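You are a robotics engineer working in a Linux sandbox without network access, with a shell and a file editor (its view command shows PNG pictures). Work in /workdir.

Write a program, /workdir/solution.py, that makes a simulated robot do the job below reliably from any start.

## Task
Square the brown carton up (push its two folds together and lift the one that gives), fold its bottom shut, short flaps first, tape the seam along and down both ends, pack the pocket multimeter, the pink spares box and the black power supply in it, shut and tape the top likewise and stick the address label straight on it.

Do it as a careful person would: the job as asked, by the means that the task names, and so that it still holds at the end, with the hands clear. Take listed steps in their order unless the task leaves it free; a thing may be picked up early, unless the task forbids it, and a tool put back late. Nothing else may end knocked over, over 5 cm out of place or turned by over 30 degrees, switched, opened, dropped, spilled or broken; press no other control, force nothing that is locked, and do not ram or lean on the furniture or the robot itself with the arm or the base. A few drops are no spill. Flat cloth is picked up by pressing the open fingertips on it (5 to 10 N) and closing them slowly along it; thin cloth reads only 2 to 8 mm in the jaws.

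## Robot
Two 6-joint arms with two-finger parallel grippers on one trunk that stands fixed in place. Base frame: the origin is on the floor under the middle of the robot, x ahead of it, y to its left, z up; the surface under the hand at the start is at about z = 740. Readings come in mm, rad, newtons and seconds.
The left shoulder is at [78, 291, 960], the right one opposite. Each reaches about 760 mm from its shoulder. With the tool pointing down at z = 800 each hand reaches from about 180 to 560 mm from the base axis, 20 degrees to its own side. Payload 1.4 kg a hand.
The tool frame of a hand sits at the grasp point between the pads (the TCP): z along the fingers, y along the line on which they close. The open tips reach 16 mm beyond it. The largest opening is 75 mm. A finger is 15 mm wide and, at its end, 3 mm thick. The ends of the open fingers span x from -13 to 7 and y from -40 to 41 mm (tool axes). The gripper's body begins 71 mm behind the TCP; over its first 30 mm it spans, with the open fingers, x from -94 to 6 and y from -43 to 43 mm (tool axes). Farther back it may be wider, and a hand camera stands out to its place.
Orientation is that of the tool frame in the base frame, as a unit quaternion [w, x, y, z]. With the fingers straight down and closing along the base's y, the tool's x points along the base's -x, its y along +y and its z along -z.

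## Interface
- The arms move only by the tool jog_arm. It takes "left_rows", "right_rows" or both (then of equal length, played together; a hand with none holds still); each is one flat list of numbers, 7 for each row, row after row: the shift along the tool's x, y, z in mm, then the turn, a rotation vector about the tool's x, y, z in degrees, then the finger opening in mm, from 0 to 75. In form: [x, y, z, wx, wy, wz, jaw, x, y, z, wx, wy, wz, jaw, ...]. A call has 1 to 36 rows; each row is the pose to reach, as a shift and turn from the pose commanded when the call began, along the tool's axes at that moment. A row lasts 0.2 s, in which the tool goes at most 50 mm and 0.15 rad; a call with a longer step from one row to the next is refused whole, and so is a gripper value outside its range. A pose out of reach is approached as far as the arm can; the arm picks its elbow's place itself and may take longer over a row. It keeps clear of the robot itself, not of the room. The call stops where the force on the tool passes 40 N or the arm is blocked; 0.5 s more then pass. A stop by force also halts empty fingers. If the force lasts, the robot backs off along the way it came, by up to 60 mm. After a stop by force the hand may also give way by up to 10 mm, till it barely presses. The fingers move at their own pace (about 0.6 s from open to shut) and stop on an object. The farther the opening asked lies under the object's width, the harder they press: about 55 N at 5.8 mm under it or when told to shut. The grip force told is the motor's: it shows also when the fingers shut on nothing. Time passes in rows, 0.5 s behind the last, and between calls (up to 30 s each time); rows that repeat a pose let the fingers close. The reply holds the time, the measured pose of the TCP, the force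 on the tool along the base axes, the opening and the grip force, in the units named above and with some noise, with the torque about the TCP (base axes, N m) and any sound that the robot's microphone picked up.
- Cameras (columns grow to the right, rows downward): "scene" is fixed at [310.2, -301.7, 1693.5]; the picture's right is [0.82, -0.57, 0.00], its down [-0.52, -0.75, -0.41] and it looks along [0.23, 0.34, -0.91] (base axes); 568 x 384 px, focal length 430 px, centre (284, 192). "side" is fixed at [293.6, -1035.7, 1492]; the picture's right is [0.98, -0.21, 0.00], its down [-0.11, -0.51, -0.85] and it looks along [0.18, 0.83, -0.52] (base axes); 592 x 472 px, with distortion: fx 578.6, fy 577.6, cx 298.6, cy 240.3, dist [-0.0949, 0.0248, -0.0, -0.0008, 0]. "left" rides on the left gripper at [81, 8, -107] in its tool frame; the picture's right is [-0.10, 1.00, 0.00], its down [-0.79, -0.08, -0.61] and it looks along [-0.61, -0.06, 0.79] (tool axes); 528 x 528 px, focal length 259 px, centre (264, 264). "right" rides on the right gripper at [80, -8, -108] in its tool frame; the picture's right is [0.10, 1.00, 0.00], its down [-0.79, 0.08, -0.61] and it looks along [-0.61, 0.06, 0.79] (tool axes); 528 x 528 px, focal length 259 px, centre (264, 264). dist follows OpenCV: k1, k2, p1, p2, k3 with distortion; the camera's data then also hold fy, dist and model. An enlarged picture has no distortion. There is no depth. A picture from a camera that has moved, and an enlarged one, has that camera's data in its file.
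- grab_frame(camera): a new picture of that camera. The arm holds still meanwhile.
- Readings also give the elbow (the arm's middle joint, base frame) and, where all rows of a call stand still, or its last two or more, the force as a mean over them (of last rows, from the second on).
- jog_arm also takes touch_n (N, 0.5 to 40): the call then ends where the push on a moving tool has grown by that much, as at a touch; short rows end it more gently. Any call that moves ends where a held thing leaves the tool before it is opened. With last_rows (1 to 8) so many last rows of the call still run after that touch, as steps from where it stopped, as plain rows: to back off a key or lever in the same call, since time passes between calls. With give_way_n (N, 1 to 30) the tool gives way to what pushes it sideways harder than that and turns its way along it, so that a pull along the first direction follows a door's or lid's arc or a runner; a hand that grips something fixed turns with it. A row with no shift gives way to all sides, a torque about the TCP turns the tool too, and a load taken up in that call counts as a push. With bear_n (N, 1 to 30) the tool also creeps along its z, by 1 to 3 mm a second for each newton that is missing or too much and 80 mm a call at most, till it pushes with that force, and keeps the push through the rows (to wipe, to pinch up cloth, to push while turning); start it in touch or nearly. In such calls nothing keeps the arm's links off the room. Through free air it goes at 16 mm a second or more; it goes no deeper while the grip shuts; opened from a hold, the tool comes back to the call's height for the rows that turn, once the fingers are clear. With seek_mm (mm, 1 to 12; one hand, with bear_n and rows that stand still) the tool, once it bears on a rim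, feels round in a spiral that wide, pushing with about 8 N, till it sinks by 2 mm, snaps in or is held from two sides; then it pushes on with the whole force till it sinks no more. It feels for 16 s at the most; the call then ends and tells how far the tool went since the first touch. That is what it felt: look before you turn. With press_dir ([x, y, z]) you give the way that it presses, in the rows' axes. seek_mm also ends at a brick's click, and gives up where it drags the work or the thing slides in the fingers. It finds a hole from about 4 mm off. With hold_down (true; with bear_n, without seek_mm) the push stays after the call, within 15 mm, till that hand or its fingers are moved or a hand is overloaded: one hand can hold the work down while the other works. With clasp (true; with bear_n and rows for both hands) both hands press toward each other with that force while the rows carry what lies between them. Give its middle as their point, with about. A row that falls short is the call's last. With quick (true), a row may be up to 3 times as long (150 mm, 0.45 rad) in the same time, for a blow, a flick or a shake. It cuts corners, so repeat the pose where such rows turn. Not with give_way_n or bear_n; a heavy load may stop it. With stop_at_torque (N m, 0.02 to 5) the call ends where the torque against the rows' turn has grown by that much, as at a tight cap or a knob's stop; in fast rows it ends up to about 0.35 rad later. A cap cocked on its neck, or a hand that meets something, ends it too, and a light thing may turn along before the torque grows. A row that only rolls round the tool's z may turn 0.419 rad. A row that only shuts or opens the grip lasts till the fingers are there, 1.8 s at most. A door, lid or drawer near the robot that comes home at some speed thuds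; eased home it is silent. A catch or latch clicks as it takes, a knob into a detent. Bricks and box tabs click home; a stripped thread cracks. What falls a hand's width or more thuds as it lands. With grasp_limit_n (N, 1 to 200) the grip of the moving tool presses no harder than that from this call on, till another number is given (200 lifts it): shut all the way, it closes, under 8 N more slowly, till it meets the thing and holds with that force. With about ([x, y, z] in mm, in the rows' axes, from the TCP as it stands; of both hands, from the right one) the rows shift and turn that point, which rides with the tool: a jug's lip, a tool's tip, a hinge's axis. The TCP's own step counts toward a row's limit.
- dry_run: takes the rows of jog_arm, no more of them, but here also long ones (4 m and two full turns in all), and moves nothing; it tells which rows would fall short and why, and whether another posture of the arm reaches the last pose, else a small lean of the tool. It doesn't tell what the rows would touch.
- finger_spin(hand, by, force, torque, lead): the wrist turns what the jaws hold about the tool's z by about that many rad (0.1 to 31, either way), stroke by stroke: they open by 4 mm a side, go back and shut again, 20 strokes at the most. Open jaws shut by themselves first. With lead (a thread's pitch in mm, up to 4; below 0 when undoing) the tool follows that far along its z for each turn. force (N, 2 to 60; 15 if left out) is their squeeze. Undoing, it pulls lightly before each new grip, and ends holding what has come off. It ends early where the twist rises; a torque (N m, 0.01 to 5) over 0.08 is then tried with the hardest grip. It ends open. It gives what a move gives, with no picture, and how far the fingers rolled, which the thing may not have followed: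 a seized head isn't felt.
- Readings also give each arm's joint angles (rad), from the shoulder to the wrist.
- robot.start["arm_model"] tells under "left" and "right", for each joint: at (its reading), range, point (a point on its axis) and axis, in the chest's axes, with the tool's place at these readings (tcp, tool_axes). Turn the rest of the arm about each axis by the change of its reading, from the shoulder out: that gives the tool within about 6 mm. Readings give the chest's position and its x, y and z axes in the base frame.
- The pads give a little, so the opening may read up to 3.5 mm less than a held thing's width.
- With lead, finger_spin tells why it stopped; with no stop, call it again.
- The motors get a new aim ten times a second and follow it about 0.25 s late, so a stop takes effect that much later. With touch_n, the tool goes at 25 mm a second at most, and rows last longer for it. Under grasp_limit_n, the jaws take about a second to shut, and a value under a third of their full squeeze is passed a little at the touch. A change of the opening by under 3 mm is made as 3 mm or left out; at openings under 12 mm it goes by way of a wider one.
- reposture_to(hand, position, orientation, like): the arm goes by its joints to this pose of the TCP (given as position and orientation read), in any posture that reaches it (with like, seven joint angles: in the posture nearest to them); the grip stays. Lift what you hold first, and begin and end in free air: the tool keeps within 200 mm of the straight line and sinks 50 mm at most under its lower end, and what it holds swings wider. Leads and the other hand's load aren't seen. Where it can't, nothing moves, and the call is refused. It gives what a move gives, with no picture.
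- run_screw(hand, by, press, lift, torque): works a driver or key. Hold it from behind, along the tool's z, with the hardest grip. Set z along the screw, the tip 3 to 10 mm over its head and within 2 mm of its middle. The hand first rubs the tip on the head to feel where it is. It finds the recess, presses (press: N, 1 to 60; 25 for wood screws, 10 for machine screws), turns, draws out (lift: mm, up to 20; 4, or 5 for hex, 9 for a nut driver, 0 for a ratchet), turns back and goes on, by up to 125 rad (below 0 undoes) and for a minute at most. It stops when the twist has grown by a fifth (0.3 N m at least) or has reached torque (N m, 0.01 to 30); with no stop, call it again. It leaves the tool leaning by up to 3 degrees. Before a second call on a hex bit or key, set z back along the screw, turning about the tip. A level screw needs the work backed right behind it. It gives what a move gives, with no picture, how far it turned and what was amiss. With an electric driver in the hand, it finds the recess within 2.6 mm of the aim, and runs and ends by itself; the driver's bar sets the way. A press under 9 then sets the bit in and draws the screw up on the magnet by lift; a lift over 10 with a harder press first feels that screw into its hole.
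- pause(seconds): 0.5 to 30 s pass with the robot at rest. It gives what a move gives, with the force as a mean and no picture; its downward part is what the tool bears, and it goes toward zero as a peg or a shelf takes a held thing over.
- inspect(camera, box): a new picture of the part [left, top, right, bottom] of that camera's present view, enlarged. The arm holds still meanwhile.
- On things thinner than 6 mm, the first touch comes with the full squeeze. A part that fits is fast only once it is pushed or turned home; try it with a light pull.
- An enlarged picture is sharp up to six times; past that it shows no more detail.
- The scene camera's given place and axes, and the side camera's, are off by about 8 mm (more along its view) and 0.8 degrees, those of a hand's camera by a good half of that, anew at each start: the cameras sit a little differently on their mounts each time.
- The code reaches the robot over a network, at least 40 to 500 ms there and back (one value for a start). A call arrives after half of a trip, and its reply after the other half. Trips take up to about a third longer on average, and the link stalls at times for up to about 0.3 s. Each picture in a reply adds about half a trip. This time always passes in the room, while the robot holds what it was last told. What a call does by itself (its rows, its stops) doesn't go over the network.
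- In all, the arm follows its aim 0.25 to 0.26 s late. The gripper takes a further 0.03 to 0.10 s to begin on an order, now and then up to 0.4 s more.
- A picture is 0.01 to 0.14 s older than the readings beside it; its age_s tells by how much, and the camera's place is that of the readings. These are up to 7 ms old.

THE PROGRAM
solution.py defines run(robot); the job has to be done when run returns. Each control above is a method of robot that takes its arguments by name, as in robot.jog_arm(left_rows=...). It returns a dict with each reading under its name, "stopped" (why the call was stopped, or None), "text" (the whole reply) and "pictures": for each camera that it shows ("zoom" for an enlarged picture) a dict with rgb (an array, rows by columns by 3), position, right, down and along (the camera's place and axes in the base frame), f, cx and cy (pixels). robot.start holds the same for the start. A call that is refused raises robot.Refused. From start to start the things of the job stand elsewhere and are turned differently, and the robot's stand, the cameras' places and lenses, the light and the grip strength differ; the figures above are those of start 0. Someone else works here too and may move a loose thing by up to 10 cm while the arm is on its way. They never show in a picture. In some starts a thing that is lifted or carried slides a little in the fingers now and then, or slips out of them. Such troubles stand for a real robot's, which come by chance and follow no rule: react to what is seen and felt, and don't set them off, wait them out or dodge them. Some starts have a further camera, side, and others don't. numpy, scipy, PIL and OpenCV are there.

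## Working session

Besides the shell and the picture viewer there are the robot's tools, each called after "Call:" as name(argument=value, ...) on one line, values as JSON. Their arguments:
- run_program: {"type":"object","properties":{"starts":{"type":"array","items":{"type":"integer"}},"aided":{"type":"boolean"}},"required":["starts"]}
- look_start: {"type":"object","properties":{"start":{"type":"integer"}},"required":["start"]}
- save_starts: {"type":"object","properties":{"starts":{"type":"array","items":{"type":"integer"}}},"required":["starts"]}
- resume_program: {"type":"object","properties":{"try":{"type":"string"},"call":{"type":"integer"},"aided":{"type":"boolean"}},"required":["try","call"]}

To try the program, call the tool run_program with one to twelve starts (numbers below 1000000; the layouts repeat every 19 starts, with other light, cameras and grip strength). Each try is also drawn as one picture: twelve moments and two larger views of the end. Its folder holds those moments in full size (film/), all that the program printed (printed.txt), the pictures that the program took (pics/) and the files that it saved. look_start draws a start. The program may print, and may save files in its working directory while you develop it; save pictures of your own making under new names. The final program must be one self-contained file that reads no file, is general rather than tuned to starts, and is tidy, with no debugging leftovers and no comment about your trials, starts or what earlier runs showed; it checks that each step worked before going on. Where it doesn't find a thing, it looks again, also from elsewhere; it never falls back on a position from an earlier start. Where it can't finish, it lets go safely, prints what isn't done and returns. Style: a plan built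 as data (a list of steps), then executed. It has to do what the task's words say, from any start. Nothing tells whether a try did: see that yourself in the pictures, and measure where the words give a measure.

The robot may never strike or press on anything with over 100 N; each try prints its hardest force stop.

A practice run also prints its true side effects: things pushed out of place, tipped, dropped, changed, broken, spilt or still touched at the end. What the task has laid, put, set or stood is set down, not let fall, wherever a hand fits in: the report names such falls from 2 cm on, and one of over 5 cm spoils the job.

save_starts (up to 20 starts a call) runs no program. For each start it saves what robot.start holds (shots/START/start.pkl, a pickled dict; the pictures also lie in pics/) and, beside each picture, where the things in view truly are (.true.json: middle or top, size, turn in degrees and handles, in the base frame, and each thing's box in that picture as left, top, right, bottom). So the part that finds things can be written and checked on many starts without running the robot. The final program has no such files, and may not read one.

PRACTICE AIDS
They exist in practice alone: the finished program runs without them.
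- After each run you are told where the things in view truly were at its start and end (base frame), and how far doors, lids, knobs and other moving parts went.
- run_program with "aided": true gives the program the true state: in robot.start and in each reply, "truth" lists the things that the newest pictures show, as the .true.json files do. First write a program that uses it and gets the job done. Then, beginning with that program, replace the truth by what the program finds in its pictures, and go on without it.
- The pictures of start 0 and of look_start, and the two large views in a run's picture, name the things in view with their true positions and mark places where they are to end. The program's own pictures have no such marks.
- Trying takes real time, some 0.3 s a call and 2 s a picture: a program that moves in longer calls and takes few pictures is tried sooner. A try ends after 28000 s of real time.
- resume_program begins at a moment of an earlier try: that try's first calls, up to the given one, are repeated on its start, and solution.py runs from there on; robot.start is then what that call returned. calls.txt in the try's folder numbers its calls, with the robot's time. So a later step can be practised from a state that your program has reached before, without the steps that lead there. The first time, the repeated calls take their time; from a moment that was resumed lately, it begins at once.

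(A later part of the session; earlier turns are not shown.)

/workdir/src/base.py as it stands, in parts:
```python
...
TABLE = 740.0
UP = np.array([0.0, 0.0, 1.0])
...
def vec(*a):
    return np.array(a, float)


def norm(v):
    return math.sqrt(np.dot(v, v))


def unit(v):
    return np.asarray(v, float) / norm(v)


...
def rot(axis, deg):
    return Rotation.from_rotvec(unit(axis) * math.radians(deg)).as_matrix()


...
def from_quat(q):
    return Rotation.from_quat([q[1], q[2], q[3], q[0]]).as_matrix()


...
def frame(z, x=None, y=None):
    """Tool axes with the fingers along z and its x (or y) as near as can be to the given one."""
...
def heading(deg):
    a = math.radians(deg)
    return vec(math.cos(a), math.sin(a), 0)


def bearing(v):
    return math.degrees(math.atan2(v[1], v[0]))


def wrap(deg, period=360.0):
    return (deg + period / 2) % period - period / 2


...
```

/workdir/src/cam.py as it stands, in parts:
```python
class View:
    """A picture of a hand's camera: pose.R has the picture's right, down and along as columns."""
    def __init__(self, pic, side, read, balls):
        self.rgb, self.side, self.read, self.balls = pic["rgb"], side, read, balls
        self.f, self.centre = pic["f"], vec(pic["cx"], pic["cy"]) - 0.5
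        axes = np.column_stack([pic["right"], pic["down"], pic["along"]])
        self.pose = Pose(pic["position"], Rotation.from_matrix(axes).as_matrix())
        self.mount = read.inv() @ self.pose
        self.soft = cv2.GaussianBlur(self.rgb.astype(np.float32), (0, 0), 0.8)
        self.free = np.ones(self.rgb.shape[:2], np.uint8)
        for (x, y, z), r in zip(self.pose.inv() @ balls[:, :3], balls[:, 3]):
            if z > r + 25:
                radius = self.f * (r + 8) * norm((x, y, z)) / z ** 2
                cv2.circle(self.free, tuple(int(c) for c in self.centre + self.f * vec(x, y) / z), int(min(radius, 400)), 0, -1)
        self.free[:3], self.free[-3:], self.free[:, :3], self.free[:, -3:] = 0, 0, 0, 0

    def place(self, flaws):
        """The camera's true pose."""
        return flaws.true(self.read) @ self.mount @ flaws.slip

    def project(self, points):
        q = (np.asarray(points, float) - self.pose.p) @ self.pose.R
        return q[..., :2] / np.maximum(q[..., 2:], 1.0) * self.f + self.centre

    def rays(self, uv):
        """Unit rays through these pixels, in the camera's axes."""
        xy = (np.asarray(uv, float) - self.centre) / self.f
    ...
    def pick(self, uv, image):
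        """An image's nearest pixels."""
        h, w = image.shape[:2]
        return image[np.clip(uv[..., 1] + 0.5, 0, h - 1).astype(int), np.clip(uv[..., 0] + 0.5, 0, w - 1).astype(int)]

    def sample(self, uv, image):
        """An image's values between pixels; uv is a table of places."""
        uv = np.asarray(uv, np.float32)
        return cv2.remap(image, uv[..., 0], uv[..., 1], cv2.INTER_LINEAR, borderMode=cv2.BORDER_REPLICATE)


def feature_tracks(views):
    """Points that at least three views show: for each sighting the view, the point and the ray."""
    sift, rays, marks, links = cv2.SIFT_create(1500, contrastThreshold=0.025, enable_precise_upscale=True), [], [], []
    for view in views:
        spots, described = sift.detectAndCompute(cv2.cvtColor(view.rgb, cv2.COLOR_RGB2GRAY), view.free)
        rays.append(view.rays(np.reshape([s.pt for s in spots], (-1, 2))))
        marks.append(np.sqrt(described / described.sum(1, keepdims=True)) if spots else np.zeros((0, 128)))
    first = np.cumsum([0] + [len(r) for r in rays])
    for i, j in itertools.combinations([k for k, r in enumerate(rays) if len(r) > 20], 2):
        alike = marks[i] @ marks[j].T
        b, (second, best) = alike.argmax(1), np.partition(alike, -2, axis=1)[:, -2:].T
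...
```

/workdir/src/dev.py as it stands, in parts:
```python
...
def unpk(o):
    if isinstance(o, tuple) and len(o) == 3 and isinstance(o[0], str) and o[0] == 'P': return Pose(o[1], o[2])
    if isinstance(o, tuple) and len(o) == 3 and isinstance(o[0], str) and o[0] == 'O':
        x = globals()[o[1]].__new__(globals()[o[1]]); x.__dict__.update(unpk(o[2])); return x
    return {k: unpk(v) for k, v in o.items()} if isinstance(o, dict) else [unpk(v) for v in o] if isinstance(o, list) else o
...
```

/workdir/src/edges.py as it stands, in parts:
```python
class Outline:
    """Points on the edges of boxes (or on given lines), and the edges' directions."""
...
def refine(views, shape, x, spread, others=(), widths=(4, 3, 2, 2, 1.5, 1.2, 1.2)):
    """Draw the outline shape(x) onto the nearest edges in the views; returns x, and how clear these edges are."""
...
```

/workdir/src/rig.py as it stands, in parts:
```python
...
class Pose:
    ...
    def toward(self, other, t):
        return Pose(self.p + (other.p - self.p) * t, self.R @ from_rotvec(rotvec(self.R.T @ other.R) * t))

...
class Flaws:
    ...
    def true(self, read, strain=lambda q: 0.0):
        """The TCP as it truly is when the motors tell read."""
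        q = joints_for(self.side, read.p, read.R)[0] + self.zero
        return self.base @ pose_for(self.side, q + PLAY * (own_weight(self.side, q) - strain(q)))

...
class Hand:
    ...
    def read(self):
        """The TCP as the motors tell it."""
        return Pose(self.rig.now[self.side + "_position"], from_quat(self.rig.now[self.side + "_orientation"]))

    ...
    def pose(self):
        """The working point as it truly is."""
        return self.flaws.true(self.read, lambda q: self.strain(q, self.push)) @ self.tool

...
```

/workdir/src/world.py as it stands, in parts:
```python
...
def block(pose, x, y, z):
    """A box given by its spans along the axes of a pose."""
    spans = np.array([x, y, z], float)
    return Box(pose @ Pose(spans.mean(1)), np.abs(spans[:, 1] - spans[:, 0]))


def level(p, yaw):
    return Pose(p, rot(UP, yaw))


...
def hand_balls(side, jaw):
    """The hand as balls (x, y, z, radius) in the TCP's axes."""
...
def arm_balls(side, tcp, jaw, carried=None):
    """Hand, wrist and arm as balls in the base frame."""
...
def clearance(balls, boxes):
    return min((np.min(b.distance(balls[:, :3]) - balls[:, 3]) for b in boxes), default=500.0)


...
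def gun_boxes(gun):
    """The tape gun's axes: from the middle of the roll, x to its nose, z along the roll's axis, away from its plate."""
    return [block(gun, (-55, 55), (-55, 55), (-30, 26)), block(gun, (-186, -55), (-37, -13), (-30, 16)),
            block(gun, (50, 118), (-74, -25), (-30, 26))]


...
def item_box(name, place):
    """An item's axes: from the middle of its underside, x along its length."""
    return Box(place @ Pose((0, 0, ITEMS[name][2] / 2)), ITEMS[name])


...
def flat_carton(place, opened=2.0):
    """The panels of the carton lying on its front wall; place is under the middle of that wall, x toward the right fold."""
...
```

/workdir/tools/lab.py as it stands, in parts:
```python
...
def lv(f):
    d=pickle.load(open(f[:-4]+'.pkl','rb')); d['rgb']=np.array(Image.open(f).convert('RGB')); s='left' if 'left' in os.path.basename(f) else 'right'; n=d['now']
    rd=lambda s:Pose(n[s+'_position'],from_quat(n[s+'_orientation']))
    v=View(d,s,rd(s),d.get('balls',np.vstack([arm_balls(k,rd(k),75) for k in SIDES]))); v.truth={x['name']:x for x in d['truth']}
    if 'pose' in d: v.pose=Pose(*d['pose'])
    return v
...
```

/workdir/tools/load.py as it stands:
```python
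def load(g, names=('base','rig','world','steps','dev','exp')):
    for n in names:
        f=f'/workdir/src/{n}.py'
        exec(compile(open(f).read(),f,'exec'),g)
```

View /workdir/v/a.png

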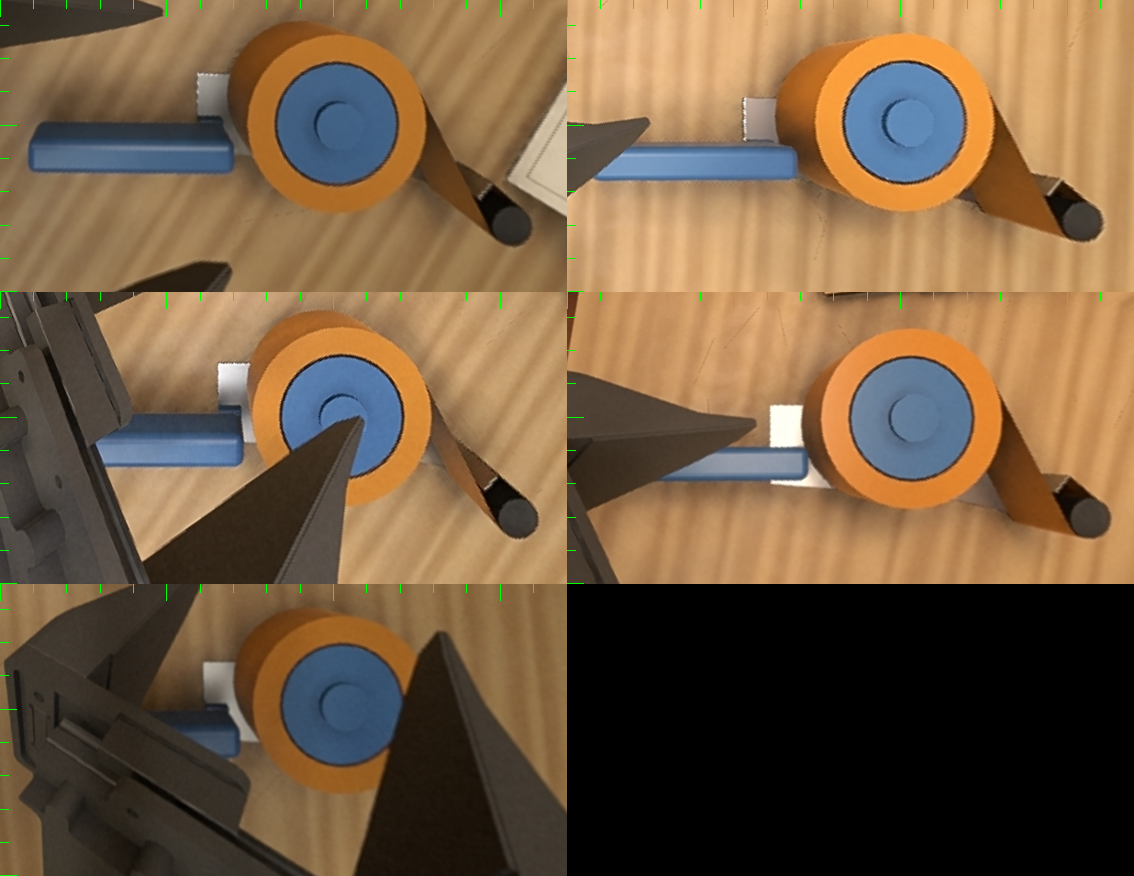

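```bash
cd /workdir && cat >> tools/lab.py <<'E'
def true_views(d):
    V=[lv(f) for f in sorted(glob.glob(d+'/p[0-9]*_c_*.png'))]; T={}
    for v,p in zip(V,pickle.load(open(d+'/truecams.pkl','rb'))): v.pose=Pose(*p); T.update(v.truth)
    return V,T
E
cat > /tmp/w/t13.py <<'E'
exec(open('/workdir/tools/lab.py').read())
def ring(pose,r,n): 
    P=[pose@(heading(a)*r) for a in np.linspace(0,360,n+1)]; return list(zip(P,P[1:]))
near=lambda V,p,n=8:sorted([v for v in V if v.pick(v.project(p),v.free)],key=lambda v:norm(v.pose.p-p))[:n]
for d in sorted(glob.glob('/workdir/runs/046*')):
    V,T=true_views(d); print(d[-8:])
    g=T['blue tape gun']; gun=level(g['centre'],g['yaw'])@Pose((35,11,1))
    def sh(x):
        G=gun@level((x[0],x[1],0),x[2])
        return Outline([],99,ring(G@Pose((0,0,x[3])),x[4],24)+ring(G@Pose((0,0,x[3])),x[5],32)+ring(G@Pose((x[6],x[7],x[8])),x[9],12)+[(G@vec(a,y,x[10]),G@vec(a+20,y,x[10])) for a in range(-180,-70,20) for y in (x[11],x[12])]+[(G@vec(x[13],-30,x[10]),G@vec(x[13],-20,x[10]))])
    x,c=refine(near(V,gun.p),sh,[0,0,0,25,36.5,53,104,-61,26,12,14,-36,-14,-186],[5,5,2,3,1,1,2,2,3,1,3,2,2,2],widths=(5,4,3,2,2,1.5,1.2,1.2,1)); print('  gun',x,round(c,2))
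    for n,s in list(ITEMS.items())+[('label feeder',(120,118,75)),('address label',(76,114,75))]:
        t=T[n]; P=level((*t['centre'][:2],740),t['yaw']+90*(n in ITEMS))
        def sh(x):
            G=P@level((x[0],x[1],0),x[2]); b=Box(G@Pose((0,0,s[2]/2)),s); o=Outline([b],8); q=b.pose.inv()@o.points
            if n=='address label': k=q[:,2]>s[2]/2-1; q=q[k]; o.ways=o.ways[k]; o.boxes=[]
            o.points=G@((q+(0,0,s[2]/2))*(x[3:6]/s)); o.boxes=[Box(G@Pose((0,0,x[5]/2)),x[3:6]) for _ in o.boxes]; return o
        x,c=refine(near(V,P.p),sh,[0,0,0,*s],[5,5,2,3,3,3],widths=(5,4,3,2,2,1.5,1.2,1.2,1)); print('  ',n[:12],x,round(c,2))
    t=T.get('carton leaflet')
    if t:
        P=level((*t['centre'][:2],740),t['yaw'])
        def sh(x):
            G=P@level((x[0],x[1],0),x[2])@Pose((0,0,0),rot((-1,0,0),x[3])); C=[G@vec(a,0,b) for a,b in((-210,0),(210,0),(210,300),(-210,300))]
            return Outline([],15,zip(C,C[1:]+C[:1]))
        print('   leaflet',max([refine(V,sh,[0,-96,0,a],[5,5,2,3],widths=(6,5,4,3,2,2,1.5,1.2)) for a in (22,28,34)],key=lambda r:r[1]))
E
python3 /tmp/w/t13.py
```

```text
6_start1
  gun [  -0.1    0.1    0.3   23.7   37.    53.8  103.3  -61.5   26.3   12.    13.7  -35.8  -16.5 -186.9] 0.9
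   pocket multi [-2.2 -0.9  0.  99.5 48.7 20.9] 0.88
   pink spares  [-0.3 -1.2  0.5 90.  49.5 26.1] 0.97
   black power  [ 1.5  1.   0.5 78.2 42.6 27.4] 1.03
   label feeder [  0.7   3.6   0.1 118.1 108.4  72.5] 0.68
   address labe [  1.   -0.1   0.6  77.6 117.1  74.3] 1.2
   leaflet (array([  1.5, -93.8,   0.4,  27.4]), 0.961664122824448)
_start11
  gun [  -1.     1.1    0.8   25.2   36.8   53.3  102.4  -60.9   28.4   12.1   11.4  -36.1  -15.6 -186. ] 0.89
   pocket multi [  0.1   2.1  -0.2 102.4  50.2  21.7] 0.84
   pink spares  [-1.1  0.9  0.3 90.1 50.6 26.8] 0.89
   black power  [ 0.9 -0.2  0.2 78.3 43.5 27.5] 0.99
   label feeder [  0.4  -0.8  -0.2 119.2 118.4  71.5] 0.74
   address labe [ -0.4   0.   -0.2  76.8 114.8  74.4] 1.04
   leaflet (array([ -0.5, -93.2,  -0.2,  27.6]), 0.9459568320378553)
_start14
  gun [   1.8   -1.8    1.1   23.9   37.1   54.2  104.   -61.5   26.1   12.1   12.2  -36.   -16.3 -185.8] 0.87
   pocket multi [  0.6   1.1   0.3 100.   48.8  22. ] 0.9
   pink spares  [-0.4  0.3  0.6 89.3 49.7 26. ] 0.95
   black power  [ 1.2  0.1 -0.2 77.9 43.2 27. ] 1.08
   label feeder [ -0.4   3.8  -0.4 118.9 108.   72. ] 0.77
   address labe [ -0.4  -0.2  -0.4  77.2 116.2  73.7] 1.19
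   leaflet (array([ -0.6, -93. ,   0.1,  28.4]), 0.9196873866907346)
_start18
  gun [   3.5   -1.9    1.1   24.1   37.3   54.3  103.9  -61.3   27.7   12.2   13.   -36.4  -15.5 -186. ] 0.9
   pocket multi [ -2.   -1.6   0.4 100.9  50.4  17.9] 0.95
   pink spares  [ 3.1 -1.8  1.  89.9 49.8 26.4] 0.82
   black power  [-1.5  1.6  0.8 78.2 43.  27.1] 1.04
   label feeder [ -1.8   1.8   0.1 119.2 107.7  73. ] 0.74
   address labe [ -1.5  -2.5  -0.1  77.9 116.6  74.6] 1.19
   leaflet (array([ -2.3, -91. ,   0.3,  28.7]), 0.799824388980799)
6_start5
  gun [   2.8   -0.5    1.3   22.9   36.9   53.8  102.7  -60.9   26.    11.9    9.8  -36.   -15.1 -186.6] 0.9
   pocket multi [ -2.7   1.    0.4 100.5  48.4  21.5] 0.91
   pink spares  [-0.4  3.2  0.5 89.6 49.1 27. ] 0.94
   black power  [ 1.6 -1.3  1.  77.2 42.6 27.5] 0.97
   label feeder [ -1.3   1.2   0.3 118.2 108.1  72.5] 0.74
   address labe [ -1.   -3.4   0.2  77.2 115.3  74.6] 1.21
   leaflet (array([ -2.1, -93.7,   0. ,  28.2]), 0.9588136446674647)
```

```bash
cd /workdir && cat > src/find.py <<'E'
def plan_grid(xs, ys, z, step):
    x, y = np.meshgrid(np.arange(*xs, step), np.arange(*ys, step), indexing="ij")
    return np.dstack([x, y, np.full(x.shape, z)]).astype(float)


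def wood(view):
    """The colour that the table top has in this view."""
    uv = view.project(plan_grid((330, 620), (-650, 300), TABLE, 12))
    seen = view.pick(uv, view.soft)[view.pick(uv, view.free) > 0]
    seen = seen if len(seen) > 40 else view.soft[view.free > 0]
    red, green, blue = seen.T + 1
    woody = (red > 1.08 * green) & (red < 1.7 * green) & (green > 1.1 * blue) & (green < 2 * blue)
    return np.median(seen[woody] if woody.sum() > 20 else seen, axis=0)


def tints(view, points):
    """Redness, blueness and brightness at a table of points, measured against the table top."""
    red, green, blue = np.moveaxis(np.log((view.sample(view.project(points), view.soft) + 8) / (wood(view) + 8)), -1, 0)
    return np.dstack([red - green, blue - green, green])
E
cat > /tmp/w/t14.py <<'E'
exec(open('/workdir/tools/lab.py').read())
np.set_printoptions(precision=2)
near=lambda V,p,n=8:sorted([v for v in V if v.pick(v.project(p),v.free)],key=lambda v:norm(v.pose.p-p))[:n]
C={}
for d in sorted(glob.glob('/workdir/runs/046*')):
    V,T=true_views(d); at=lambda n,k=0:level((*T[n]['centre'][:2],740),T[n]['yaw']+k)
    gun=at('blue tape gun')@Pose((35,11,30)); m=at('pocket multimeter',90)
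    S={'yellow':m@[(x,y,22) for x in(-30,0,30) for y in(-25,25)],'pink':at('pink spares box',90)@[(x,y,28) for x in(-30,0,30) for y in(-22,22)],'black':at('black power supply',90)@[(x,y,29) for x in(-30,0,30) for y in(-18,18)],
       'white':at('address label')@[(x,y,75) for x in(-35,35) for y in(-40,0,40)],'feeder':at('label feeder')@[(x,y,74) for x in(-50,50) for y in(-30,0,30)],'orange':gun@[heading(a)*45+UP*25 for a in range(0,360,60)],'blue':gun@[heading(a)*26+UP*25 for a in range(0,360,60)],
       'handle':gun@[(x,-25,14) for x in range(-170,-70,20)],'wood':np.array([(x,y,740) for x in(350,) for y in(-480,-150,-100,300)]),'panel':m@[(x,y,22) for x in(-10,0,10) for y in(-19,19)],'floor':np.array([(x,y,740) for x in(140,) for y in(-100,0,100)])}
    if 'brown carton' in T: S['card']=at('brown carton')@[(x,y,10) for x in(-50,100,200) for y in(-80,0,80)]
    if 'carton leaflet' in T: S['leaflet']=at('carton leaflet')@[(x,-90,6) for x in(-150,0,150)]
    for k,P in S.items():
        for v in near(V,P.mean(0),6):
            ok=v.pick(v.project(P),v.free)>0; C.setdefault(k,[]).append(tints(v,P[None])[0][ok])
    print([np.round(np.percentile([wood(v) for v in V if v.side==s],[10,90],axis=0)).astype(int).tolist() for s in SIDES])
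for k,c in C.items(): c=np.vstack(c); print(k,*np.percentile(c,[10,50,90],axis=0).T)
E
python3 /tmp/w/t14.py
```

```text
[[[168, 121, 76], [198, 151, 100]], [[152, 115, 73], [175, 135, 87]]]
[[[171, 135, 93], [205, 165, 115]], [[179, 133, 87], [211, 161, 106]]]
[[[165, 129, 87], [203, 161, 110]], [[174, 134, 90], [212, 165, 115]]]
[[[151, 110, 67], [197, 147, 89]], [[189, 135, 82], [224, 161, 99]]]
[[[145, 107, 70], [192, 150, 96]], [[138, 102, 63], [176, 135, 85]]]
yellow [-0.06  0.    0.08] [-0.87 -0.35 -0.06] [-0.45 -0.04  0.23]
pink [-0.1   0.08  0.2 ] [0.24 0.31 0.35] [-0.15  0.17  0.32]
black [-0.17 -0.14 -0.05] [0.14 0.28 0.32] [-0.92 -0.72 -0.44]
white [-0.28 -0.24 -0.21] [0.29 0.33 0.38] [0.43 0.55 0.67]
feeder [-0.22 -0.2  -0.18] [0.29 0.32 0.35] [-0.55 -0.44 -0.28]
orange [-0.02  0.16  0.21] [-0.52 -0.38  0.08] [-0.15 -0.07  0.06]
blue [-0.62 -0.56 -0.22] [0.47 0.65 0.7 ] [-0.3  -0.19 -0.07]
handle [-0.55 -0.43 -0.25] [0.46 0.57 0.67] [-0.29 -0.22 -0.12]
wood [-0.03  0.01  0.03] [-0.05 -0.02  0.06] [-0.15 -0.    0.1 ]
panel [-0.17 -0.15 -0.1 ] [0.17 0.27 0.31] [-0.8  -0.61 -0.46]
floor [-0.03  0.1   0.26] [-0.2   0.02  0.13] [-2.07 -1.03 -0.2 ]
card [-0.    0.01  0.02] [-0.04 -0.02 -0.  ] [-0.11  0.02  0.1 ]
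leaflet [-0.2  -0.16 -0.13] [0.21 0.24 0.28] [0.27 0.36 0.45]
```

```bash
cd /workdir && cat > src/edges.py <<'E'
COLOURS = {"yellow": ((0.0, -0.65, 0.05), (0.12, 0.35, 0.45)), "pink": ((0.13, 0.31, 0.15), (0.1, 0.12, 0.4)),
           "black": ((-0.15, 0.27, -0.75), (0.12, 0.17, 0.4)), "white": ((-0.21, 0.29, 0.5), (0.12, 0.14, 0.3)),
           "orange": ((0.17, -0.4, -0.05), (0.12, 0.22, 0.4)), "blue": ((-0.52, 0.62, -0.2), (0.22, 0.22, 0.45)),
           "wood": ((0.0, 0.0, 0.0), (0.06, 0.12, 0.45))}
PIXEL = 2.0


class Outline:
    """What a thing looks like: points on the edges of boxes and on further lines, and points of known colour."""

    def __init__(self, boxes=(), lines=(), step=14.0, **colours):
        lines = list(lines)
        for box in boxes:
            for axis in np.nonzero(box.half > 4)[0]:
                for corner in itertools.product(*[(1,) if k == axis else (-1, 1) for k in range(3)]):
                    lines.append(box.pose @ (box.half * corner * [(1, 1, 1), 1 - 2 * np.eye(3)[axis]]))
        counts = [max(1, int(norm(b - a) / step + 0.371)) for a, b in lines]
        self.boxes, self.colours = list(boxes), {name: np.array(points, float) for name, points in colours.items()}
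        self.points = np.vstack([a + np.outer((np.arange(n) + 0.5) / n, b - a) for (a, b), n in zip(lines, counts)])
        self.ways = np.repeat([unit(b - a) for a, b in lines], counts, axis=0)

    def at(self, place):
        moved = copy.copy(self)
        moved.points, moved.ways = place @ self.points, self.ways @ place.R.T
        moved.boxes = [Box(place @ b.pose, 2 * b.half) for b in self.boxes]
        moved.colours = {name: place @ points for name, points in self.colours.items()}
        return moved


def loop(points):
    points = np.array(points, float)
    return list(zip(points, np.roll(points, 1, axis=0)))


def circle(centre, radius, n):
    return [centre + heading(360 * k / n) * radius for k in range(n)]


def rectangle(x, y, z):
    return [(x / 2, y / 2, z), (-x / 2, y / 2, z), (-x / 2, -y / 2, z), (x / 2, -y / 2, z)]


def border(x, y, z):
    return [a + (b - a) * f for a, b in loop(rectangle(x, y, z)) for f in (0, 0.25, 0.5, 0.75)]


def in_sight(points, eye, boxes):
    """Which of the points no box hides from the eye."""
    seen = np.ones(len(points), bool)
    for box in boxes:
        start, half = box.pose.inv() @ eye, np.maximum(box.half - 0.3, 0.01)
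        along = (points - eye) @ box.pose.R + 1e-9
        a, b = (-half - start) / along, (half - start) / along
        seen &= np.minimum(a, b).max(1) > np.minimum(np.maximum(a, b).min(1), 1)
    return seen


def edge_map(shade, free):
    """How clear an edge runs through each pixel (0 to about 1), as a vector at twice the angle of its normal."""
    gx, gy = (cv2.Sobel(shade, -1, *d) / 8 for d in ((1, 0), (0, 1)))
    xx, xy, yy = (np.mean(a * b, -1) for a, b in ((gx, gx), (gx, gy), (gy, gy)))
    grain = 5 * np.median((xx + yy)[free > 0]) + 0.008 ** 2
    return np.dstack([xx - yy, 2 * xy]) * (0.7 / grain / (1 + (xx + yy) / grain) ** 0.9 * free)[..., None].astype(np.float32)


def doubled(normal):
    return np.stack([normal[..., 0] ** 2 - normal[..., 1] ** 2, 2 * normal[..., 0] * normal[..., 1]], -1)


def likeness(shade, colour):
    """How well (0 to 1) shades, measured against the table top, go with a colour."""
    red, green, blue = np.moveaxis(shade, -1, 0)
    middle, spread = np.float32(COLOURS[colour])
    return np.exp(-np.sum(((np.stack([red - green, blue - green, green], -1) - middle) / spread) ** 2, -1) ** 2 / 4)


def plan(views, low, size, z, colours=(), edges=False):
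    """Maps of colours and edges on a level grid (rows along y); near and steep views count most."""
    x, y = np.meshgrid(*(low[k] + PIXEL * np.arange(size[k]) for k in (0, 1)))
    grid, maps, total = np.dstack([x, y, np.full(x.shape, z)]), {}, 1e-3
    for view in views:
        uv = view.project(grid)
        free = view.pick(uv, view.free)
        if free.sum() > 50:
            shade, height = view.sample(uv, view.shade), view.pose.p[2] - z
            weight = np.float32(free * (300 * height ** 2 / np.sum((grid - view.pose.p) ** 2, -1) ** 1.5) ** 2)
            found = {colour: likeness(shade, colour)[..., None] for colour in colours}
            if edges:
                sharp = edge_map(shade, free)
                found["edges"] = 2 * (cv2.GaussianBlur(sharp, (0, 0), 1) - cv2.GaussianBlur(sharp, (0, 0), 5))
            maps = {name: maps.get(name, 0) + m * weight[..., None] for name, m in found.items()}
            total = total + weight[..., None]
    return {name: m / total for name, m in maps.items()}


def search(views, outline, place, reach, turn, count=3):
    """The likeliest places of a thing on the table, within reach (mm) and turn (degrees) of place."""
    there = outline.at(place)
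    seen = np.mean([in_sight(there.points, v.pose.p, there.boxes) for v in views], axis=0) > 0.4
    seen = np.nonzero(seen & (np.abs(there.ways[:, 2]) < 0.1))[0]
    seen = seen[::1 + len(seen) // 160]
    marks = [("edges", p, w, 1 / len(seen)) for p, w in zip(outline.points[seen], outline.ways[seen])]
    marks += [(name, p, None, 1 / len(ps) / len(outline.colours)) for name, ps in outline.colours.items() for p in ps]
    radius = max(norm(p[:2]) for _, p, _, _ in marks)
    rim, size = int(radius / PIXEL) + 2, np.broadcast_to(np.int32(np.array(reach) * 2 / PIXEL + 1), 2)
    low, storey = place.p[:2] - np.array(reach), lambda p: 5 * round(p[2] / 5)
    maps = {}
    for z in {storey(p) for _, p, _, _ in marks}:
        names = {name for name, p, _, _ in marks if storey(p) == z}
        maps[z] = plan(views, low - rim * PIXEL, size + 2 * rim, TABLE + z, names - {"edges"}, "edges" in names)
    found = []
    for yaw in bearing(place.R[:, 0]) + np.linspace(-turn, turn, 1 + 2 * math.ceil(turn * radius / 380)):
        R, score = rot(UP, yaw), np.zeros(size[::-1], np.float32)
        for name, p, way, weight in marks:
            if name in maps[storey(p)]:
                i, j = np.rint((R @ p)[:2] / PIXEL).astype(int) + rim
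                part = maps[storey(p)][name][j:j + size[1], i:i + size[0]]
                for k, factor in enumerate([1] if way is None else -doubled(R @ way)):
                    score += part[..., k] * np.float32(weight * factor)
        j, i = np.unravel_index(score.argmax(), score.shape)
        found.append((score[j, i], level((*low + PIXEL * vec(i, j), TABLE), yaw)))
    best = []
    for _, spot in sorted(found, key=lambda f: -f[0]):
        if all(max(np.divide(spot.gap(b), (10, 8))) > 1 for b in best):
            best.append(spot)
    return best[:count]


def refine(views, shape, x, spread, others=(), widths=(4, 3, 2, 2, 1.5, 1.2)):
    """Draw the outline shape(x) onto the nearest edges in the views; returns x and how well it is known."""
    x, first, spread = np.array(x, float), np.array(x, float), np.array(spread, float)
    for width in widths:
        outline, offsets, rows = shape(x), np.linspace(-2.5, 2.5, 31) * width, [np.zeros((0, len(x) + 1))]
        moves = np.array([shape(x + step * 0.01).points - outline.points for step in np.diag(spread)])
        for view in views:
            k = view.shows(outline.points, [*outline.boxes, *others])
            if k.any():
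                uv, normal, strength = view.edges_near(outline.points[k], outline.ways[k], offsets)
                weight = np.maximum(strength, 0) ** 2 * np.exp(-0.5 * (offsets / width) ** 2) + 1e-9
                near = weight * (np.abs(offsets - offsets[weight.argmax(1), None]) < 1.3)
                slopes = np.sum((view.project(outline.points[k] + moves[:, k]) - uv) * normal, -1).T / 0.01
                rows.append(np.column_stack([slopes, near @ offsets / near.sum(1)]) * np.sqrt(weight.max(1))[:, None] / width)
        J, r = np.vstack(rows)[:, :-1], np.vstack(rows)[:, -1]
        doubt = np.linalg.inv(J.T @ J + np.eye(len(x)))
        x += spread * (doubt @ (J.T @ r - (x - first) / spread))
    return x, spread * np.sqrt(np.diag(doubt))


def clearness(views, outline, others=()):
    """How well (0 to about 1) the views bear out the outline's edges, and the least of its colours."""
    edges, colours = [np.zeros(10)], {name: [np.zeros(1)] for name in outline.colours}
    for view in views:
        k = view.shows(outline.points, [*outline.boxes, *others])
        if k.any():
            strength = view.edges_near(outline.points[k], outline.ways[k], vec(-0.8, 0, 0.8, -7, -5, 5, 7))[2]
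            edges.append(strength[:, :3].max(1) - np.maximum(strength[:, 3:].mean(1), 0))
        for name, points in outline.colours.items():
            shade = view.sample(view.project(points)[None], view.shade)[0]
            colours[name].append(likeness(shade, name)[view.shows(points, others)])
    return np.mean(np.concatenate(edges)), min([np.mean(np.concatenate(c)) for c in colours.values()], default=1.0)
E
python3 - <<'E'
s=open('/workdir/src/cam.py').read()
s=s.replace("        self.soft = cv2.GaussianBlur(self.rgb.astype(np.float32), (0, 0), 0.8)\n","")
s=s.replace('''        self.free[:3], self.free[-3:], self.free[:, :3], self.free[:, -3:] = 0, 0, 0, 0
''','''        self.free[:3], self.free[-3:], self.free[:, :3], self.free[:, -3:] = 0, 0, 0, 0
        shade = np.log(cv2.GaussianBlur(self.rgb.astype(np.float32), (0, 0), 0.8) + 8)
        self.shade, self.edges = shade - self.wood(shade), edge_map(shade, self.free)

    def wood(self, shade):
        """The shade that the table top has in this picture."""
        uv = self.project([(x, y, TABLE) for x in range(330, 620, 12) for y in range(-650, 300, 12)])
        seen = self.pick(uv, shade)[self.pick(uv, self.free) > 0]
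        seen = seen if len(seen) > 40 else shade[self.free > 0]
        woody = np.all(np.abs(np.diff(seen) + (0.3, 0.38)) < (0.2, 0.28), axis=1)
        return np.median(seen[woody] if woody.sum() > 20 else seen, axis=0)
''')
s=s.replace('''

def feature_tracks''','''
    def shows(self, points, boxes):
        return (self.pick(self.project(points), self.free) > 0) & in_sight(points, self.pose.p, boxes)

    def edges_near(self, points, ways, offsets):
        """The pixels and normals of points on lines, and how clear an edge runs beside each, by offset."""
        uv = self.project(points)
        along = self.project(points + ways) - uv
        normal = along[:, ::-1] * (1, -1) / (np.linalg.norm(along, axis=1, keepdims=True) + 1e-9)
        found = self.sample(uv[:, None] + normal[:, None] * offsets[:, None], self.edges)
        return uv, normal, np.sum(found * doubled(normal)[:, None], -1)


def feature_tracks''')
open('/workdir/src/cam.py','w').write(s)
s=open('/workdir/src/base.py').read()
open('/workdir/src/base.py','w').write("import copy\n"+s)
E
cat > src/find.py <<'E'
GUN, LABEL, LEAFLET = "tape gun", "address label", "leaflet"
LABEL_HEIGHT = 75.0
SHEET = Pose((0, 0, 0), rot((-1, 0, 0), 28))


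def brick(x, y, z):
    return block(Pose((0, 0, 0)), (-x / 2, x / 2), (-y / 2, y / 2), (0, z))


LOOKS = {
    "carton": Outline(flat_carton(Pose((0, 0, 1))), wood=np.add(border(330, 210, 10), (75, 0, 0))),
    "pocket multimeter": Outline([brick(101, 50, 22)], step=7, yellow=border(100, 50, 22), black=border(50, 30, 22)),
    "pink spares box": Outline([brick(90, 50, 28)], step=7, pink=border(84, 45, 28)),
    "black power supply": Outline([brick(78, 43, 28.5)], step=7, black=border(68, 34, 28.5), wood=border(100, 66, 28.5)),
    LABEL: Outline(lines=loop(rectangle(77, 116, LABEL_HEIGHT)), step=7, white=border(68, 106, LABEL_HEIGHT),
                   black=[(x, y, LABEL_HEIGHT) for x in (-50, 50) for y in range(-20, 80, 15)]),
    GUN: Outline([block(Pose((0, 0, 30)), (-186, -62), (-36, -15), (-13, 13))], step=9,
                 lines=loop(circle(UP * 55, 37, 24)) + loop(circle(UP * 55, 53.7, 32)) + loop(circle(vec(103, -61, 57), 12, 10)),
                 orange=circle(UP * 55, 45, 10), blue=circle(UP * 55, 26, 6) + [(x, -25, 45) for x in range(-175, -70, 15)]),
    LEAFLET: Outline(lines=loop([SHEET @ (x, 0, z) for x, z in ((-210, 0), (210, 0), (210, 300), (-210, 300))]),
                     white=[(x, 8, 10) for x in range(-200, 201, 25)],
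                     wood=[(x, -14, 0) for x in range(-200, 201, 50)] + [(x, 8, 10) for x in (-230, -220, 220, 230)] * 2)}
ZONES = {"carton": (420, -150, 240, 300), GUN: (480, -450, 280, 320), LEAFLET: (700, -150, 220, 350)}


def locate(views, outline, place, reach, turn, others=()):
    """Search and fit a rigid thing; returns its place, and how clear its edges and its colours are there."""
    fits = []
    for spot in search(views, outline, place, reach, turn):
        near = sorted((v for v in views if v.shows(outline.at(spot).points, ()).mean() > 0.3), key=lambda v: norm(v.pose.p - spot.p))[:8]
        x, doubt = refine(near, lambda x: outline.at(spot @ level((x[0], x[1], 0), x[2])), (0, 0, 0), (6, 6, 4), others)
        spot = spot @ level((x[0], x[1], 0), x[2])
        fits.append((spot, *clearness(near, outline.at(spot), others), doubt))
    return max(fits, key=lambda fit: fit[1] + fit[2])


def table_edge(views):
    """How far ahead the table begins."""
    wooden = np.median(plan(views, vec(130, -400), (200, 300), TABLE, ["wood"])["wood"][..., 0], axis=0) > 0.4
    return 130 + PIXEL * np.argmax(np.cumsum(0.5 - np.append(False, wooden)))
E
cat > /tmp/w/t15.py <<'E'
exec(open('/workdir/tools/lab.py').read())
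for d in sorted(glob.glob('/workdir/runs/046*')):
    V,T=true_views(d); at=lambda n,k=0:level((*T[n]['centre'][:2],740),T[n]['yaw']+k) if n in T else Pose((0,0,0))
    TT={'carton':at('brown carton'),**{n:at(n,90) for n in ITEMS},LABEL:at(LABEL),GUN:at('blue tape gun')@Pose((35,11,0)),LEAFLET:at('carton leaflet')@Pose((0,-93,0))}
    print(d[-8:],table_edge(V))
    for n,o in LOOKS.items():
        t=time.time(); z=ZONES.get(n,(470,80,300,300)); P,e,c,db=locate(V,o,level((z[0],z[1],TABLE),-90),z[2:],90 if n in ITEMS or n==LEAFLET else 180)
        print('   ',n[:10],(P.p-TT[n].p)[:2],round(wrap(bearing(P.R[:,0])-bearing(TT[n].R[:,0]),180 if n in ITEMS else 360),1),f'{e:.2f} {c:.2f}',db,round(time.time()-t,1))
E
python3 /tmp/w/t15.py
```

```text
6_start1 154.0
    carton [0.  0.3] -0.1 0.39 0.91 [0.1 0.1 0. ] 12.3
    pocket mul [-1.9  0.9] -2.2 0.42 0.53 [0.1 0.1 0.2] 1.6
    pink spare [-1.1 -0.4] -0.1 0.64 0.80 [0.1 0.1 0.2] 1.4
    black powe [-2.1 -0.8] 0.1 0.86 0.84 [0.1 0.1 0.2] 1.7
    address la [-1.1 -0.8] 0.5 1.07 0.80 [0.1 0.1 0.1] 1.7
    tape gun [-0.5  0.6] 0.7 0.62 0.64 [0.1 0.1 0.1] 7.5
    leaflet [-1.3 -0.7] 0.0 0.68 0.81 [0.2 0.1 0.1] 5.3
_start11 156.0
    carton [-0.1  0.4] -0.2 0.41 0.85 [0.1 0.1 0. ] 12.0
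    pocket mul [1.5 1.4] -1.1 0.50 0.58 [0.1 0.1 0.2] 1.7
    pink spare [0.7 1. ] -0.1 0.70 0.83 [0.1 0.1 0.2] 1.4
    black powe [0.7 0.1] 0.2 0.84 0.81 [0.1 0.1 0.2] 1.7
    address la [-0.1  1. ] -0.2 0.95 0.70 [0.1 0.1 0.1] 1.7
    tape gun [-0.3  0.8] 0.8 0.68 0.65 [0.1 0.1 0.1] 7.1
    leaflet [-1.   0.7] -0.2 0.71 0.84 [0.2 0.1 0.1] 5.1
_start14 296.0
    carton [-0.7 -0.1] 0.1 0.36 0.98 [0.1 0.1 0. ] 11.0
    pocket mul [-1.4  1.9] 1.3 0.56 0.61 [0.1 0.1 0.2] 1.5
    pink spare [-0.5  0.5] 0.4 0.71 0.50 [0.1 0.1 0.2] 1.4
    black powe [-1.5 -0.9] -0.0 0.89 0.75 [0.1 0.1 0.2] 1.7
    address la [-1.3  0.4] -0.5 1.00 0.80 [0.1 0.1 0.1] 1.8
    tape gun [1.9 0.2] 1.2 0.64 0.80 [0.1 0.1 0.1] 7.6
    leaflet [0.1 0.7] -0.1 0.72 0.83 [0.2 0.2 0.1] 5.0
_start18 196.0
    carton [ 0.2 -0. ] -0.1 0.39 0.95 [0.1 0.1 0. ] 9.8
    pocket mul [-3.6  1. ] 1.0 0.48 0.66 [0.1 0.1 0.1] 1.6
    pink spare [-3.7 -0.1] 0.8 0.62 0.84 [0.1 0.1 0.2] 1.3
    black powe [-0.9  2.1] 1.0 0.88 0.71 [0.1 0.1 0.2] 1.6
    address la [-2.9  1.2] -0.1 1.05 0.79 [0.1 0.1 0.1] 1.6
    tape gun [ 3.9 -1. ] 1.3 0.69 0.54 [0.1 0.1 0.1] 6.5
    leaflet [2.  2.8] 0.2 0.64 0.78 [0.2 0.1 0.1] 4.4
6_start5 194.0
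    carton [ 0.2 -0.1] -0.1 0.40 0.97 [0.1 0.1 0. ] 11.1
    pocket mul [-4.1 -1.4] 2.5 0.45 0.56 [0.1 0.1 0.2] 1.6
    pink spare [-3.3 -0.8] 0.8 0.67 0.90 [0.1 0.1 0.1] 1.5
    black powe [-2.4  0.4] 0.4 0.73 0.76 [0.1 0.1 0.2] 1.6
    address la [-3.6 -0.5] 0.3 1.02 0.72 [0.1 0.1 0.1] 1.5
    tape gun [1.5 0.4] 1.3 0.65 0.61 [0.2 0.2 0.1] 6.6
    leaflet [-0.7  3.3] -0.4 0.74 0.83 [0.2 0.2 0.1] 4.9
```

```bash
cd /workdir && cat >> tools/lab.py <<'E'
EDGES=[300,154,310,180,150,194,150,300,290,150,230,156,335,320,296,345,220,290,196]
def layout(n):
    T={x['name']:x for c in('scene','side','left','right') for x in json.load(open(f'/workdir/shots/{n}/pics/000_{c}.true.json'))['things']}
    at=lambda n,k=0:level((*T[n]['centre'][:2],740),T[n]['yaw']+k) if n in T else None
    P={n:at(n,90) for n in ITEMS}; P[LABEL]=at(LABEL) or (at('label feeder') and at('label feeder')@Pose((0,-26,0)))
    P[GUN]=at('blue tape gun') and at('blue tape gun')@Pose((35,11,0)); P[LEAFLET]=at('carton leaflet') and at('carton leaflet')@Pose((0,-93,0))
    ci=T['brown carton inside']; P['carton']=level((*ci['top'][:2],740),ci['yaw'])@Pose((0,42,0))
    return P
E
cat > /tmp/w/t16.py <<'E'
exec(open('/workdir/tools/lab.py').read())
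for n in range(19):
    print(n,EDGES[n],*[f"{k.split()[-1][:4]}({p.p[0]:.0f},{p.p[1]:.0f},{bearing(p.R[:,0]):.0f})" if p else k[:3]+'?' for k,p in layout(n).items()])
E
python3 /tmp/w/t16.py
```

```text
0 300 mult(516,271,-42) box(389,198,-134) supp(501,120,91) labe(629,182,-87) tap? lea? cart(516,-65,-89)
1 154 mult(311,192,-55) box(278,38,-40) supp(399,-10,169) labe(542,63,-115) tap? lea? cart(321,-202,-101)
2 310 mult(504,32,-84) box(356,53,53) supp(612,7,117) labe(615,130,-90) tap? lea? cart(480,-155,-90)
3 180 mult(281,144,1) box(283,43,101) supp(408,39,6) labe(397,182,-101) tap? lea? cart(360,-172,-93)
4 150 mult(271,73,177) box(249,-14,9) supp(408,108,-98) labe(492,10,-82) tap? lea? cart(326,-242,-75)
5 194 mult(314,98,22) box(327,-11,98) supp(549,-103,-147) labe(488,32,-64) tap? lea? cart(412,-267,-102)
6 150 mult(326,247,177) box(354,121,87) supp(389,15,-5) labe(519,126,-96) tap? lea? cart(367,-201,-95)
7 300 mult(553,270,79) box(387,138,-68) supp(516,125,-18) labe(668,159,-85) tap? lea? cart(438,-73,-99)
8 290 mult(406,294,132) box(390,145,-3) supp(537,118,-13) labe(615,230,-90) tap? lea? cart(507,-75,-112)
9 150 mult(390,99,-167) box(222,-18,116) supp(363,-24,-154) labe(498,63,-88) tap? lea? cart(349,-237,-84)
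10 230 mult(382,202,78) box(331,70,85) supp(424,75,-130) labe(557,225,-106) tap? lea? cart(430,-146,-79)
11 156 mult(227,108,-5) box(227,11,-86) supp(521,86,23) labe(339,60,-84) tap? leaf(611,-245,-84) cart(275,-180,-56)
12 335 mult(448,5,-179) box(451,190,-36) supp(654,-39,7) labe(637,93,-100) tap? lea? cart(520,-192,-90)
13 320 mult(395,242,81) box(491,78,106) supp(551,206,-140) labe(708,63,-95) tap? lea? cart(434,-144,-100)
14 296 mult(423,127,-22) box(405,15,3) supp(630,-21,-130) labe(544,130,-96) tap? lea? cart(430,-232,-85)
15 345 mult(522,100,-87) box(474,-19,7) supp(679,-35,-122) labe(662,105,-103) tap? lea? cart(511,-199,-61)
16 220 mult(457,198,-23) box(360,77,-168) supp(459,17,102) labe(602,72,-71) tap? leaf(609,-243,-85) cart(372,-235,-73)
17 290 mult(535,186,102) box(387,54,55) supp(521,17,9) labe(666,100,-53) tap? lea? cart(499,-183,-78)
18 196 mult(399,55,-54) box(338,233,-151) supp(553,-10,-32) labe(527,135,-85) tap? lea? cart(414,-174,-73)
```

```bash
cd /workdir && cat > /tmp/w/t17.py <<'E'
exec(open('/workdir/tools/lab.py').read())
ALL=[]
for n in range(19):
    S=pickle.load(open(f'/workdir/shots/{n}/start.pkl','rb')); rd=lambda s:Pose(S[s+'_position'],from_quat(S[s+'_orientation'])); balls=np.vstack([arm_balls(k,rd(k),75) for k in SIDES]); V=[]
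    for c in ('scene','side'):
        p=dict(S['pictures'][c])
        if 'dist' in p: p['rgb']=cv2.undistort(p['rgb'],np.array([[p['f'],0,p['cx']],[0,p['fy'],p['cy']],[0,0,1]]),np.array(p['dist']))
        V.append(View(p,'left',rd('left'),balls))
    P=layout(n); out=[]
    for k in (GUN,LEAFLET):
        z=ZONES[k]; f=max([locate([v],LOOKS[k],level((z[0],z[1],TABLE),15 if k==GUN else -90),z[2:],40) for v in V],key=lambda f:f[1]+f[2]); P[k]=f[0]; out.append(f"{k}({f[0].p[0]:.0f},{f[0].p[1]:.0f},{bearing(f[0].R[:,0]):.0f}) {f[1]:.1f} {f[2]:.1f}")
    print(n,*out); ALL.append(pk(P))
pickle.dump(ALL,open('/workdir/tools/layouts.pkl','wb'))
E
python3 /tmp/w/t17.py 2>&1 | tail -22
```

```text
0 tape gun(533,-538,24) 0.7 0.8 leaflet(708,-140,-85) 0.7 0.7
1 tape gun(441,-611,28) 0.5 0.8 leaflet(619,-390,-95) 0.8 0.8
2 tape gun(539,-556,10) 0.4 0.9 leaflet(769,-236,-89) 0.7 0.8
3 tape gun(510,-554,14) 0.6 0.9 leaflet(666,-116,-91) 0.8 0.7
4 tape gun(423,-538,-4) 0.5 0.9 leaflet(583,-371,-85) 0.6 0.8
5 tape gun(570,-639,-6) 0.6 0.8 leaflet(661,-288,-98) 0.7 0.7
6 tape gun(531,-571,3) 0.6 0.9 leaflet(583,-268,-83) 0.7 0.8
7 tape gun(546,-511,8) 0.7 0.9 leaflet(720,-166,-96) 0.8 0.7
8 tape gun(542,-450,10) 0.5 0.9 leaflet(742,-137,-90) 0.8 0.6
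9 tape gun(379,-574,31) 0.7 0.6 leaflet(606,-289,-92) 0.7 0.7
10 tape gun(503,-458,36) 0.6 0.9 leaflet(682,-152,-87) 0.7 0.7
11 tape gun(464,-589,3) 0.6 0.9 leaflet(601,-246,-84) 0.7 0.8
12 tape gun(653,-520,8) 0.8 0.7 leaflet(814,-323,-88) 0.7 0.8
13 tape gun(515,-483,14) 0.5 0.9 leaflet(740,-323,-88) 0.7 0.8
14 tape gun(587,-605,31) 0.7 0.8 leaflet(708,-239,-96) 0.7 0.7
15 tape gun(599,-545,16) 0.5 0.9 leaflet(774,-288,-82) 0.7 0.8
16 tape gun(499,-620,-4) 0.7 0.9 leaflet(613,-248,-86) 0.8 0.7
17 tape gun(605,-554,-3) 0.5 0.9 leaflet(748,-222,-99) 0.7 0.7
18 tape gun(428,-539,12) 0.7 0.3 leaflet(631,-411,-75) 0.8 0.7
```

```bash
cd /workdir && ls src tools
cat > /tmp/w/t18.py <<'E'
exec(open('/workdir/tools/lab.py').read())
from load import load; load(globals(),('steps',))
ALL=[unpk(p) for p in pickle.load(open('/workdir/tools/layouts.pkl','rb'))]
def boxes(P):
    return {**{n:[item_box(n,P[n])] for n in ITEMS},LABEL:[block(P[LABEL],(-60,60),(-33,85),(0,76)),block(P[LABEL],(-40,40),(-58,0),(72,77))],GUN:gun_boxes(P[GUN]@Pose((0,0,30))),LEAFLET:[block(P[LEAFLET]@SHEET,(-210,210),(0,100),(0,300))]}
ex,ey=vec(1,0,0),vec(0,1,0)
def hb(side,tip,jaw=0):
    b=hand_balls(side,jaw); return np.c_[(tip@TIP.inv())@b[:,:3],b[:,3]]
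SQ=np.vstack([hb('left',Pose((-121,0,0),frame(ex*sin(35)-UP*cos(35),x=-ey))),hb('right',Pose((272,-10,6),frame(-ex*sin(20)-UP*cos(20),x=-ey)))])
FL=np.array([(*p,2) for a,b in loop(np.add(rectangle(370,248,8),(75,0,0))) for p in np.linspace(a,b,16)])
at=lambda P,B:np.c_[P@B[:,:3],B[:,3]]
for n,P in enumerate(ALL):
    W=boxes(P); A=[b for v in W.values() for b in v]; c0=P['carton']; r0=min(clearance(at(c0,FL),A),8); best=[]
    for x in range(int(max(370,EDGES[n]+75)),521,15):
        for y in range(-260,-59,10):
            for yaw in range(-110,-59,10):
                S=level((x,y,TABLE),yaw); r=clearance(at(S,np.vstack([SQ,FL])),A)
                best.append((min(r,20)-abs(x-410)/15-abs(y+130)/20-abs(yaw+90)/6,r,S))
    best.sort(key=lambda b:-b[0])
    for _,r,S in best:
        path=min(clearance(at(c0.toward(S,k),FL),A) for k in (.2,.4,.6,.8))
        if path>r0-6: break
    print(n,EDGES[n],'start',round(r0),'S',S.p[:2],round(bearing(S.R[:,0])),'room',round(r),'path',round(path),'moved',np.round(c0.gap(S)),min(W,key=lambda k:clearance(at(S,np.vstack([SQ,FL])),W[k])))
E
python3 /tmp/w/t18.py
```

```text
src:
base.py
cam.py
dev.py
edges.py
exp.py
find.py
look.py
oldcam.py
rig.py
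steps.py
world.py

tools:
__pycache__
cal1.py
fake.py
gun1.py
gun2.py
kfit.py
kin1.py
kin2.py
kin3.py
kin4.py
lab.py
layouts.pkl
load.py
mont.py
off.py
sfm.py
show.sh
0 300 start 8 S [ 405. -130.] -80 room 20 path 45 moved [128.   9.] tape gun
1 154 start 8 S [ 400. -220.] -110 room 21 path 49 moved [81.  9.] address label
2 310 start 7 S [ 385. -150.] -90 room 16 path 16 moved [95.  0.] pocket multimeter
3 180 start 8 S [ 415. -160.] -110 room 25 path 23 moved [56. 17.] pink spares box
4 150 start -10 S [ 370. -180.] -70 room 9 path -9 moved [76.  5.] address label
5 194 start 8 S [ 400. -250.] -70 room 16 path 3 moved [21. 32.] pink spares box
6 150 start 8 S [ 400. -200.] -100 room 20 path 30 moved [33.  5.] black power supply
7 300 start 8 S [ 390. -140.] -90 room 22 path 54 moved [83.  9.] pink spares box
8 290 start 8 S [ 385. -110.] -90 room 20 path 25 moved [127.  22.] pink spares box
9 150 start 5 S [ 385. -220.] -80 room 8 path 6 moved [40.  4.] black power supply
10 230 start -8 S [ 385. -140.] -110 room 19 path -10 moved [46. 31.] pink spares box
11 156 start 8 S [ 370. -240.] -100 room 15 path 39 moved [113.  44.] tape gun
12 335 start 8 S [ 410. -210.] -90 room 15 path 10 moved [111.   0.] pocket multimeter
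13 320 start 4 S [ 395. -140.] -100 room 16 path 6 moved [40.  0.] pink spares box
14 296 start 8 S [ 416. -240.] -90 room 21 path 56 moved [16.  5.] pink spares box
15 345 start 8 S [ 420. -230.] -100 room 16 path 11 moved [96. 39.] pink spares box
16 220 start 8 S [ 370. -200.] -80 room 20 path 50 moved [35.  7.] black power supply
17 290 start 8 S [ 400. -230.] -80 room 21 path 33 moved [110.   2.] tape gun
18 196 start 8 S [ 385. -160.] -110 room 14 path 24 moved [32. 37.] black power supply
```

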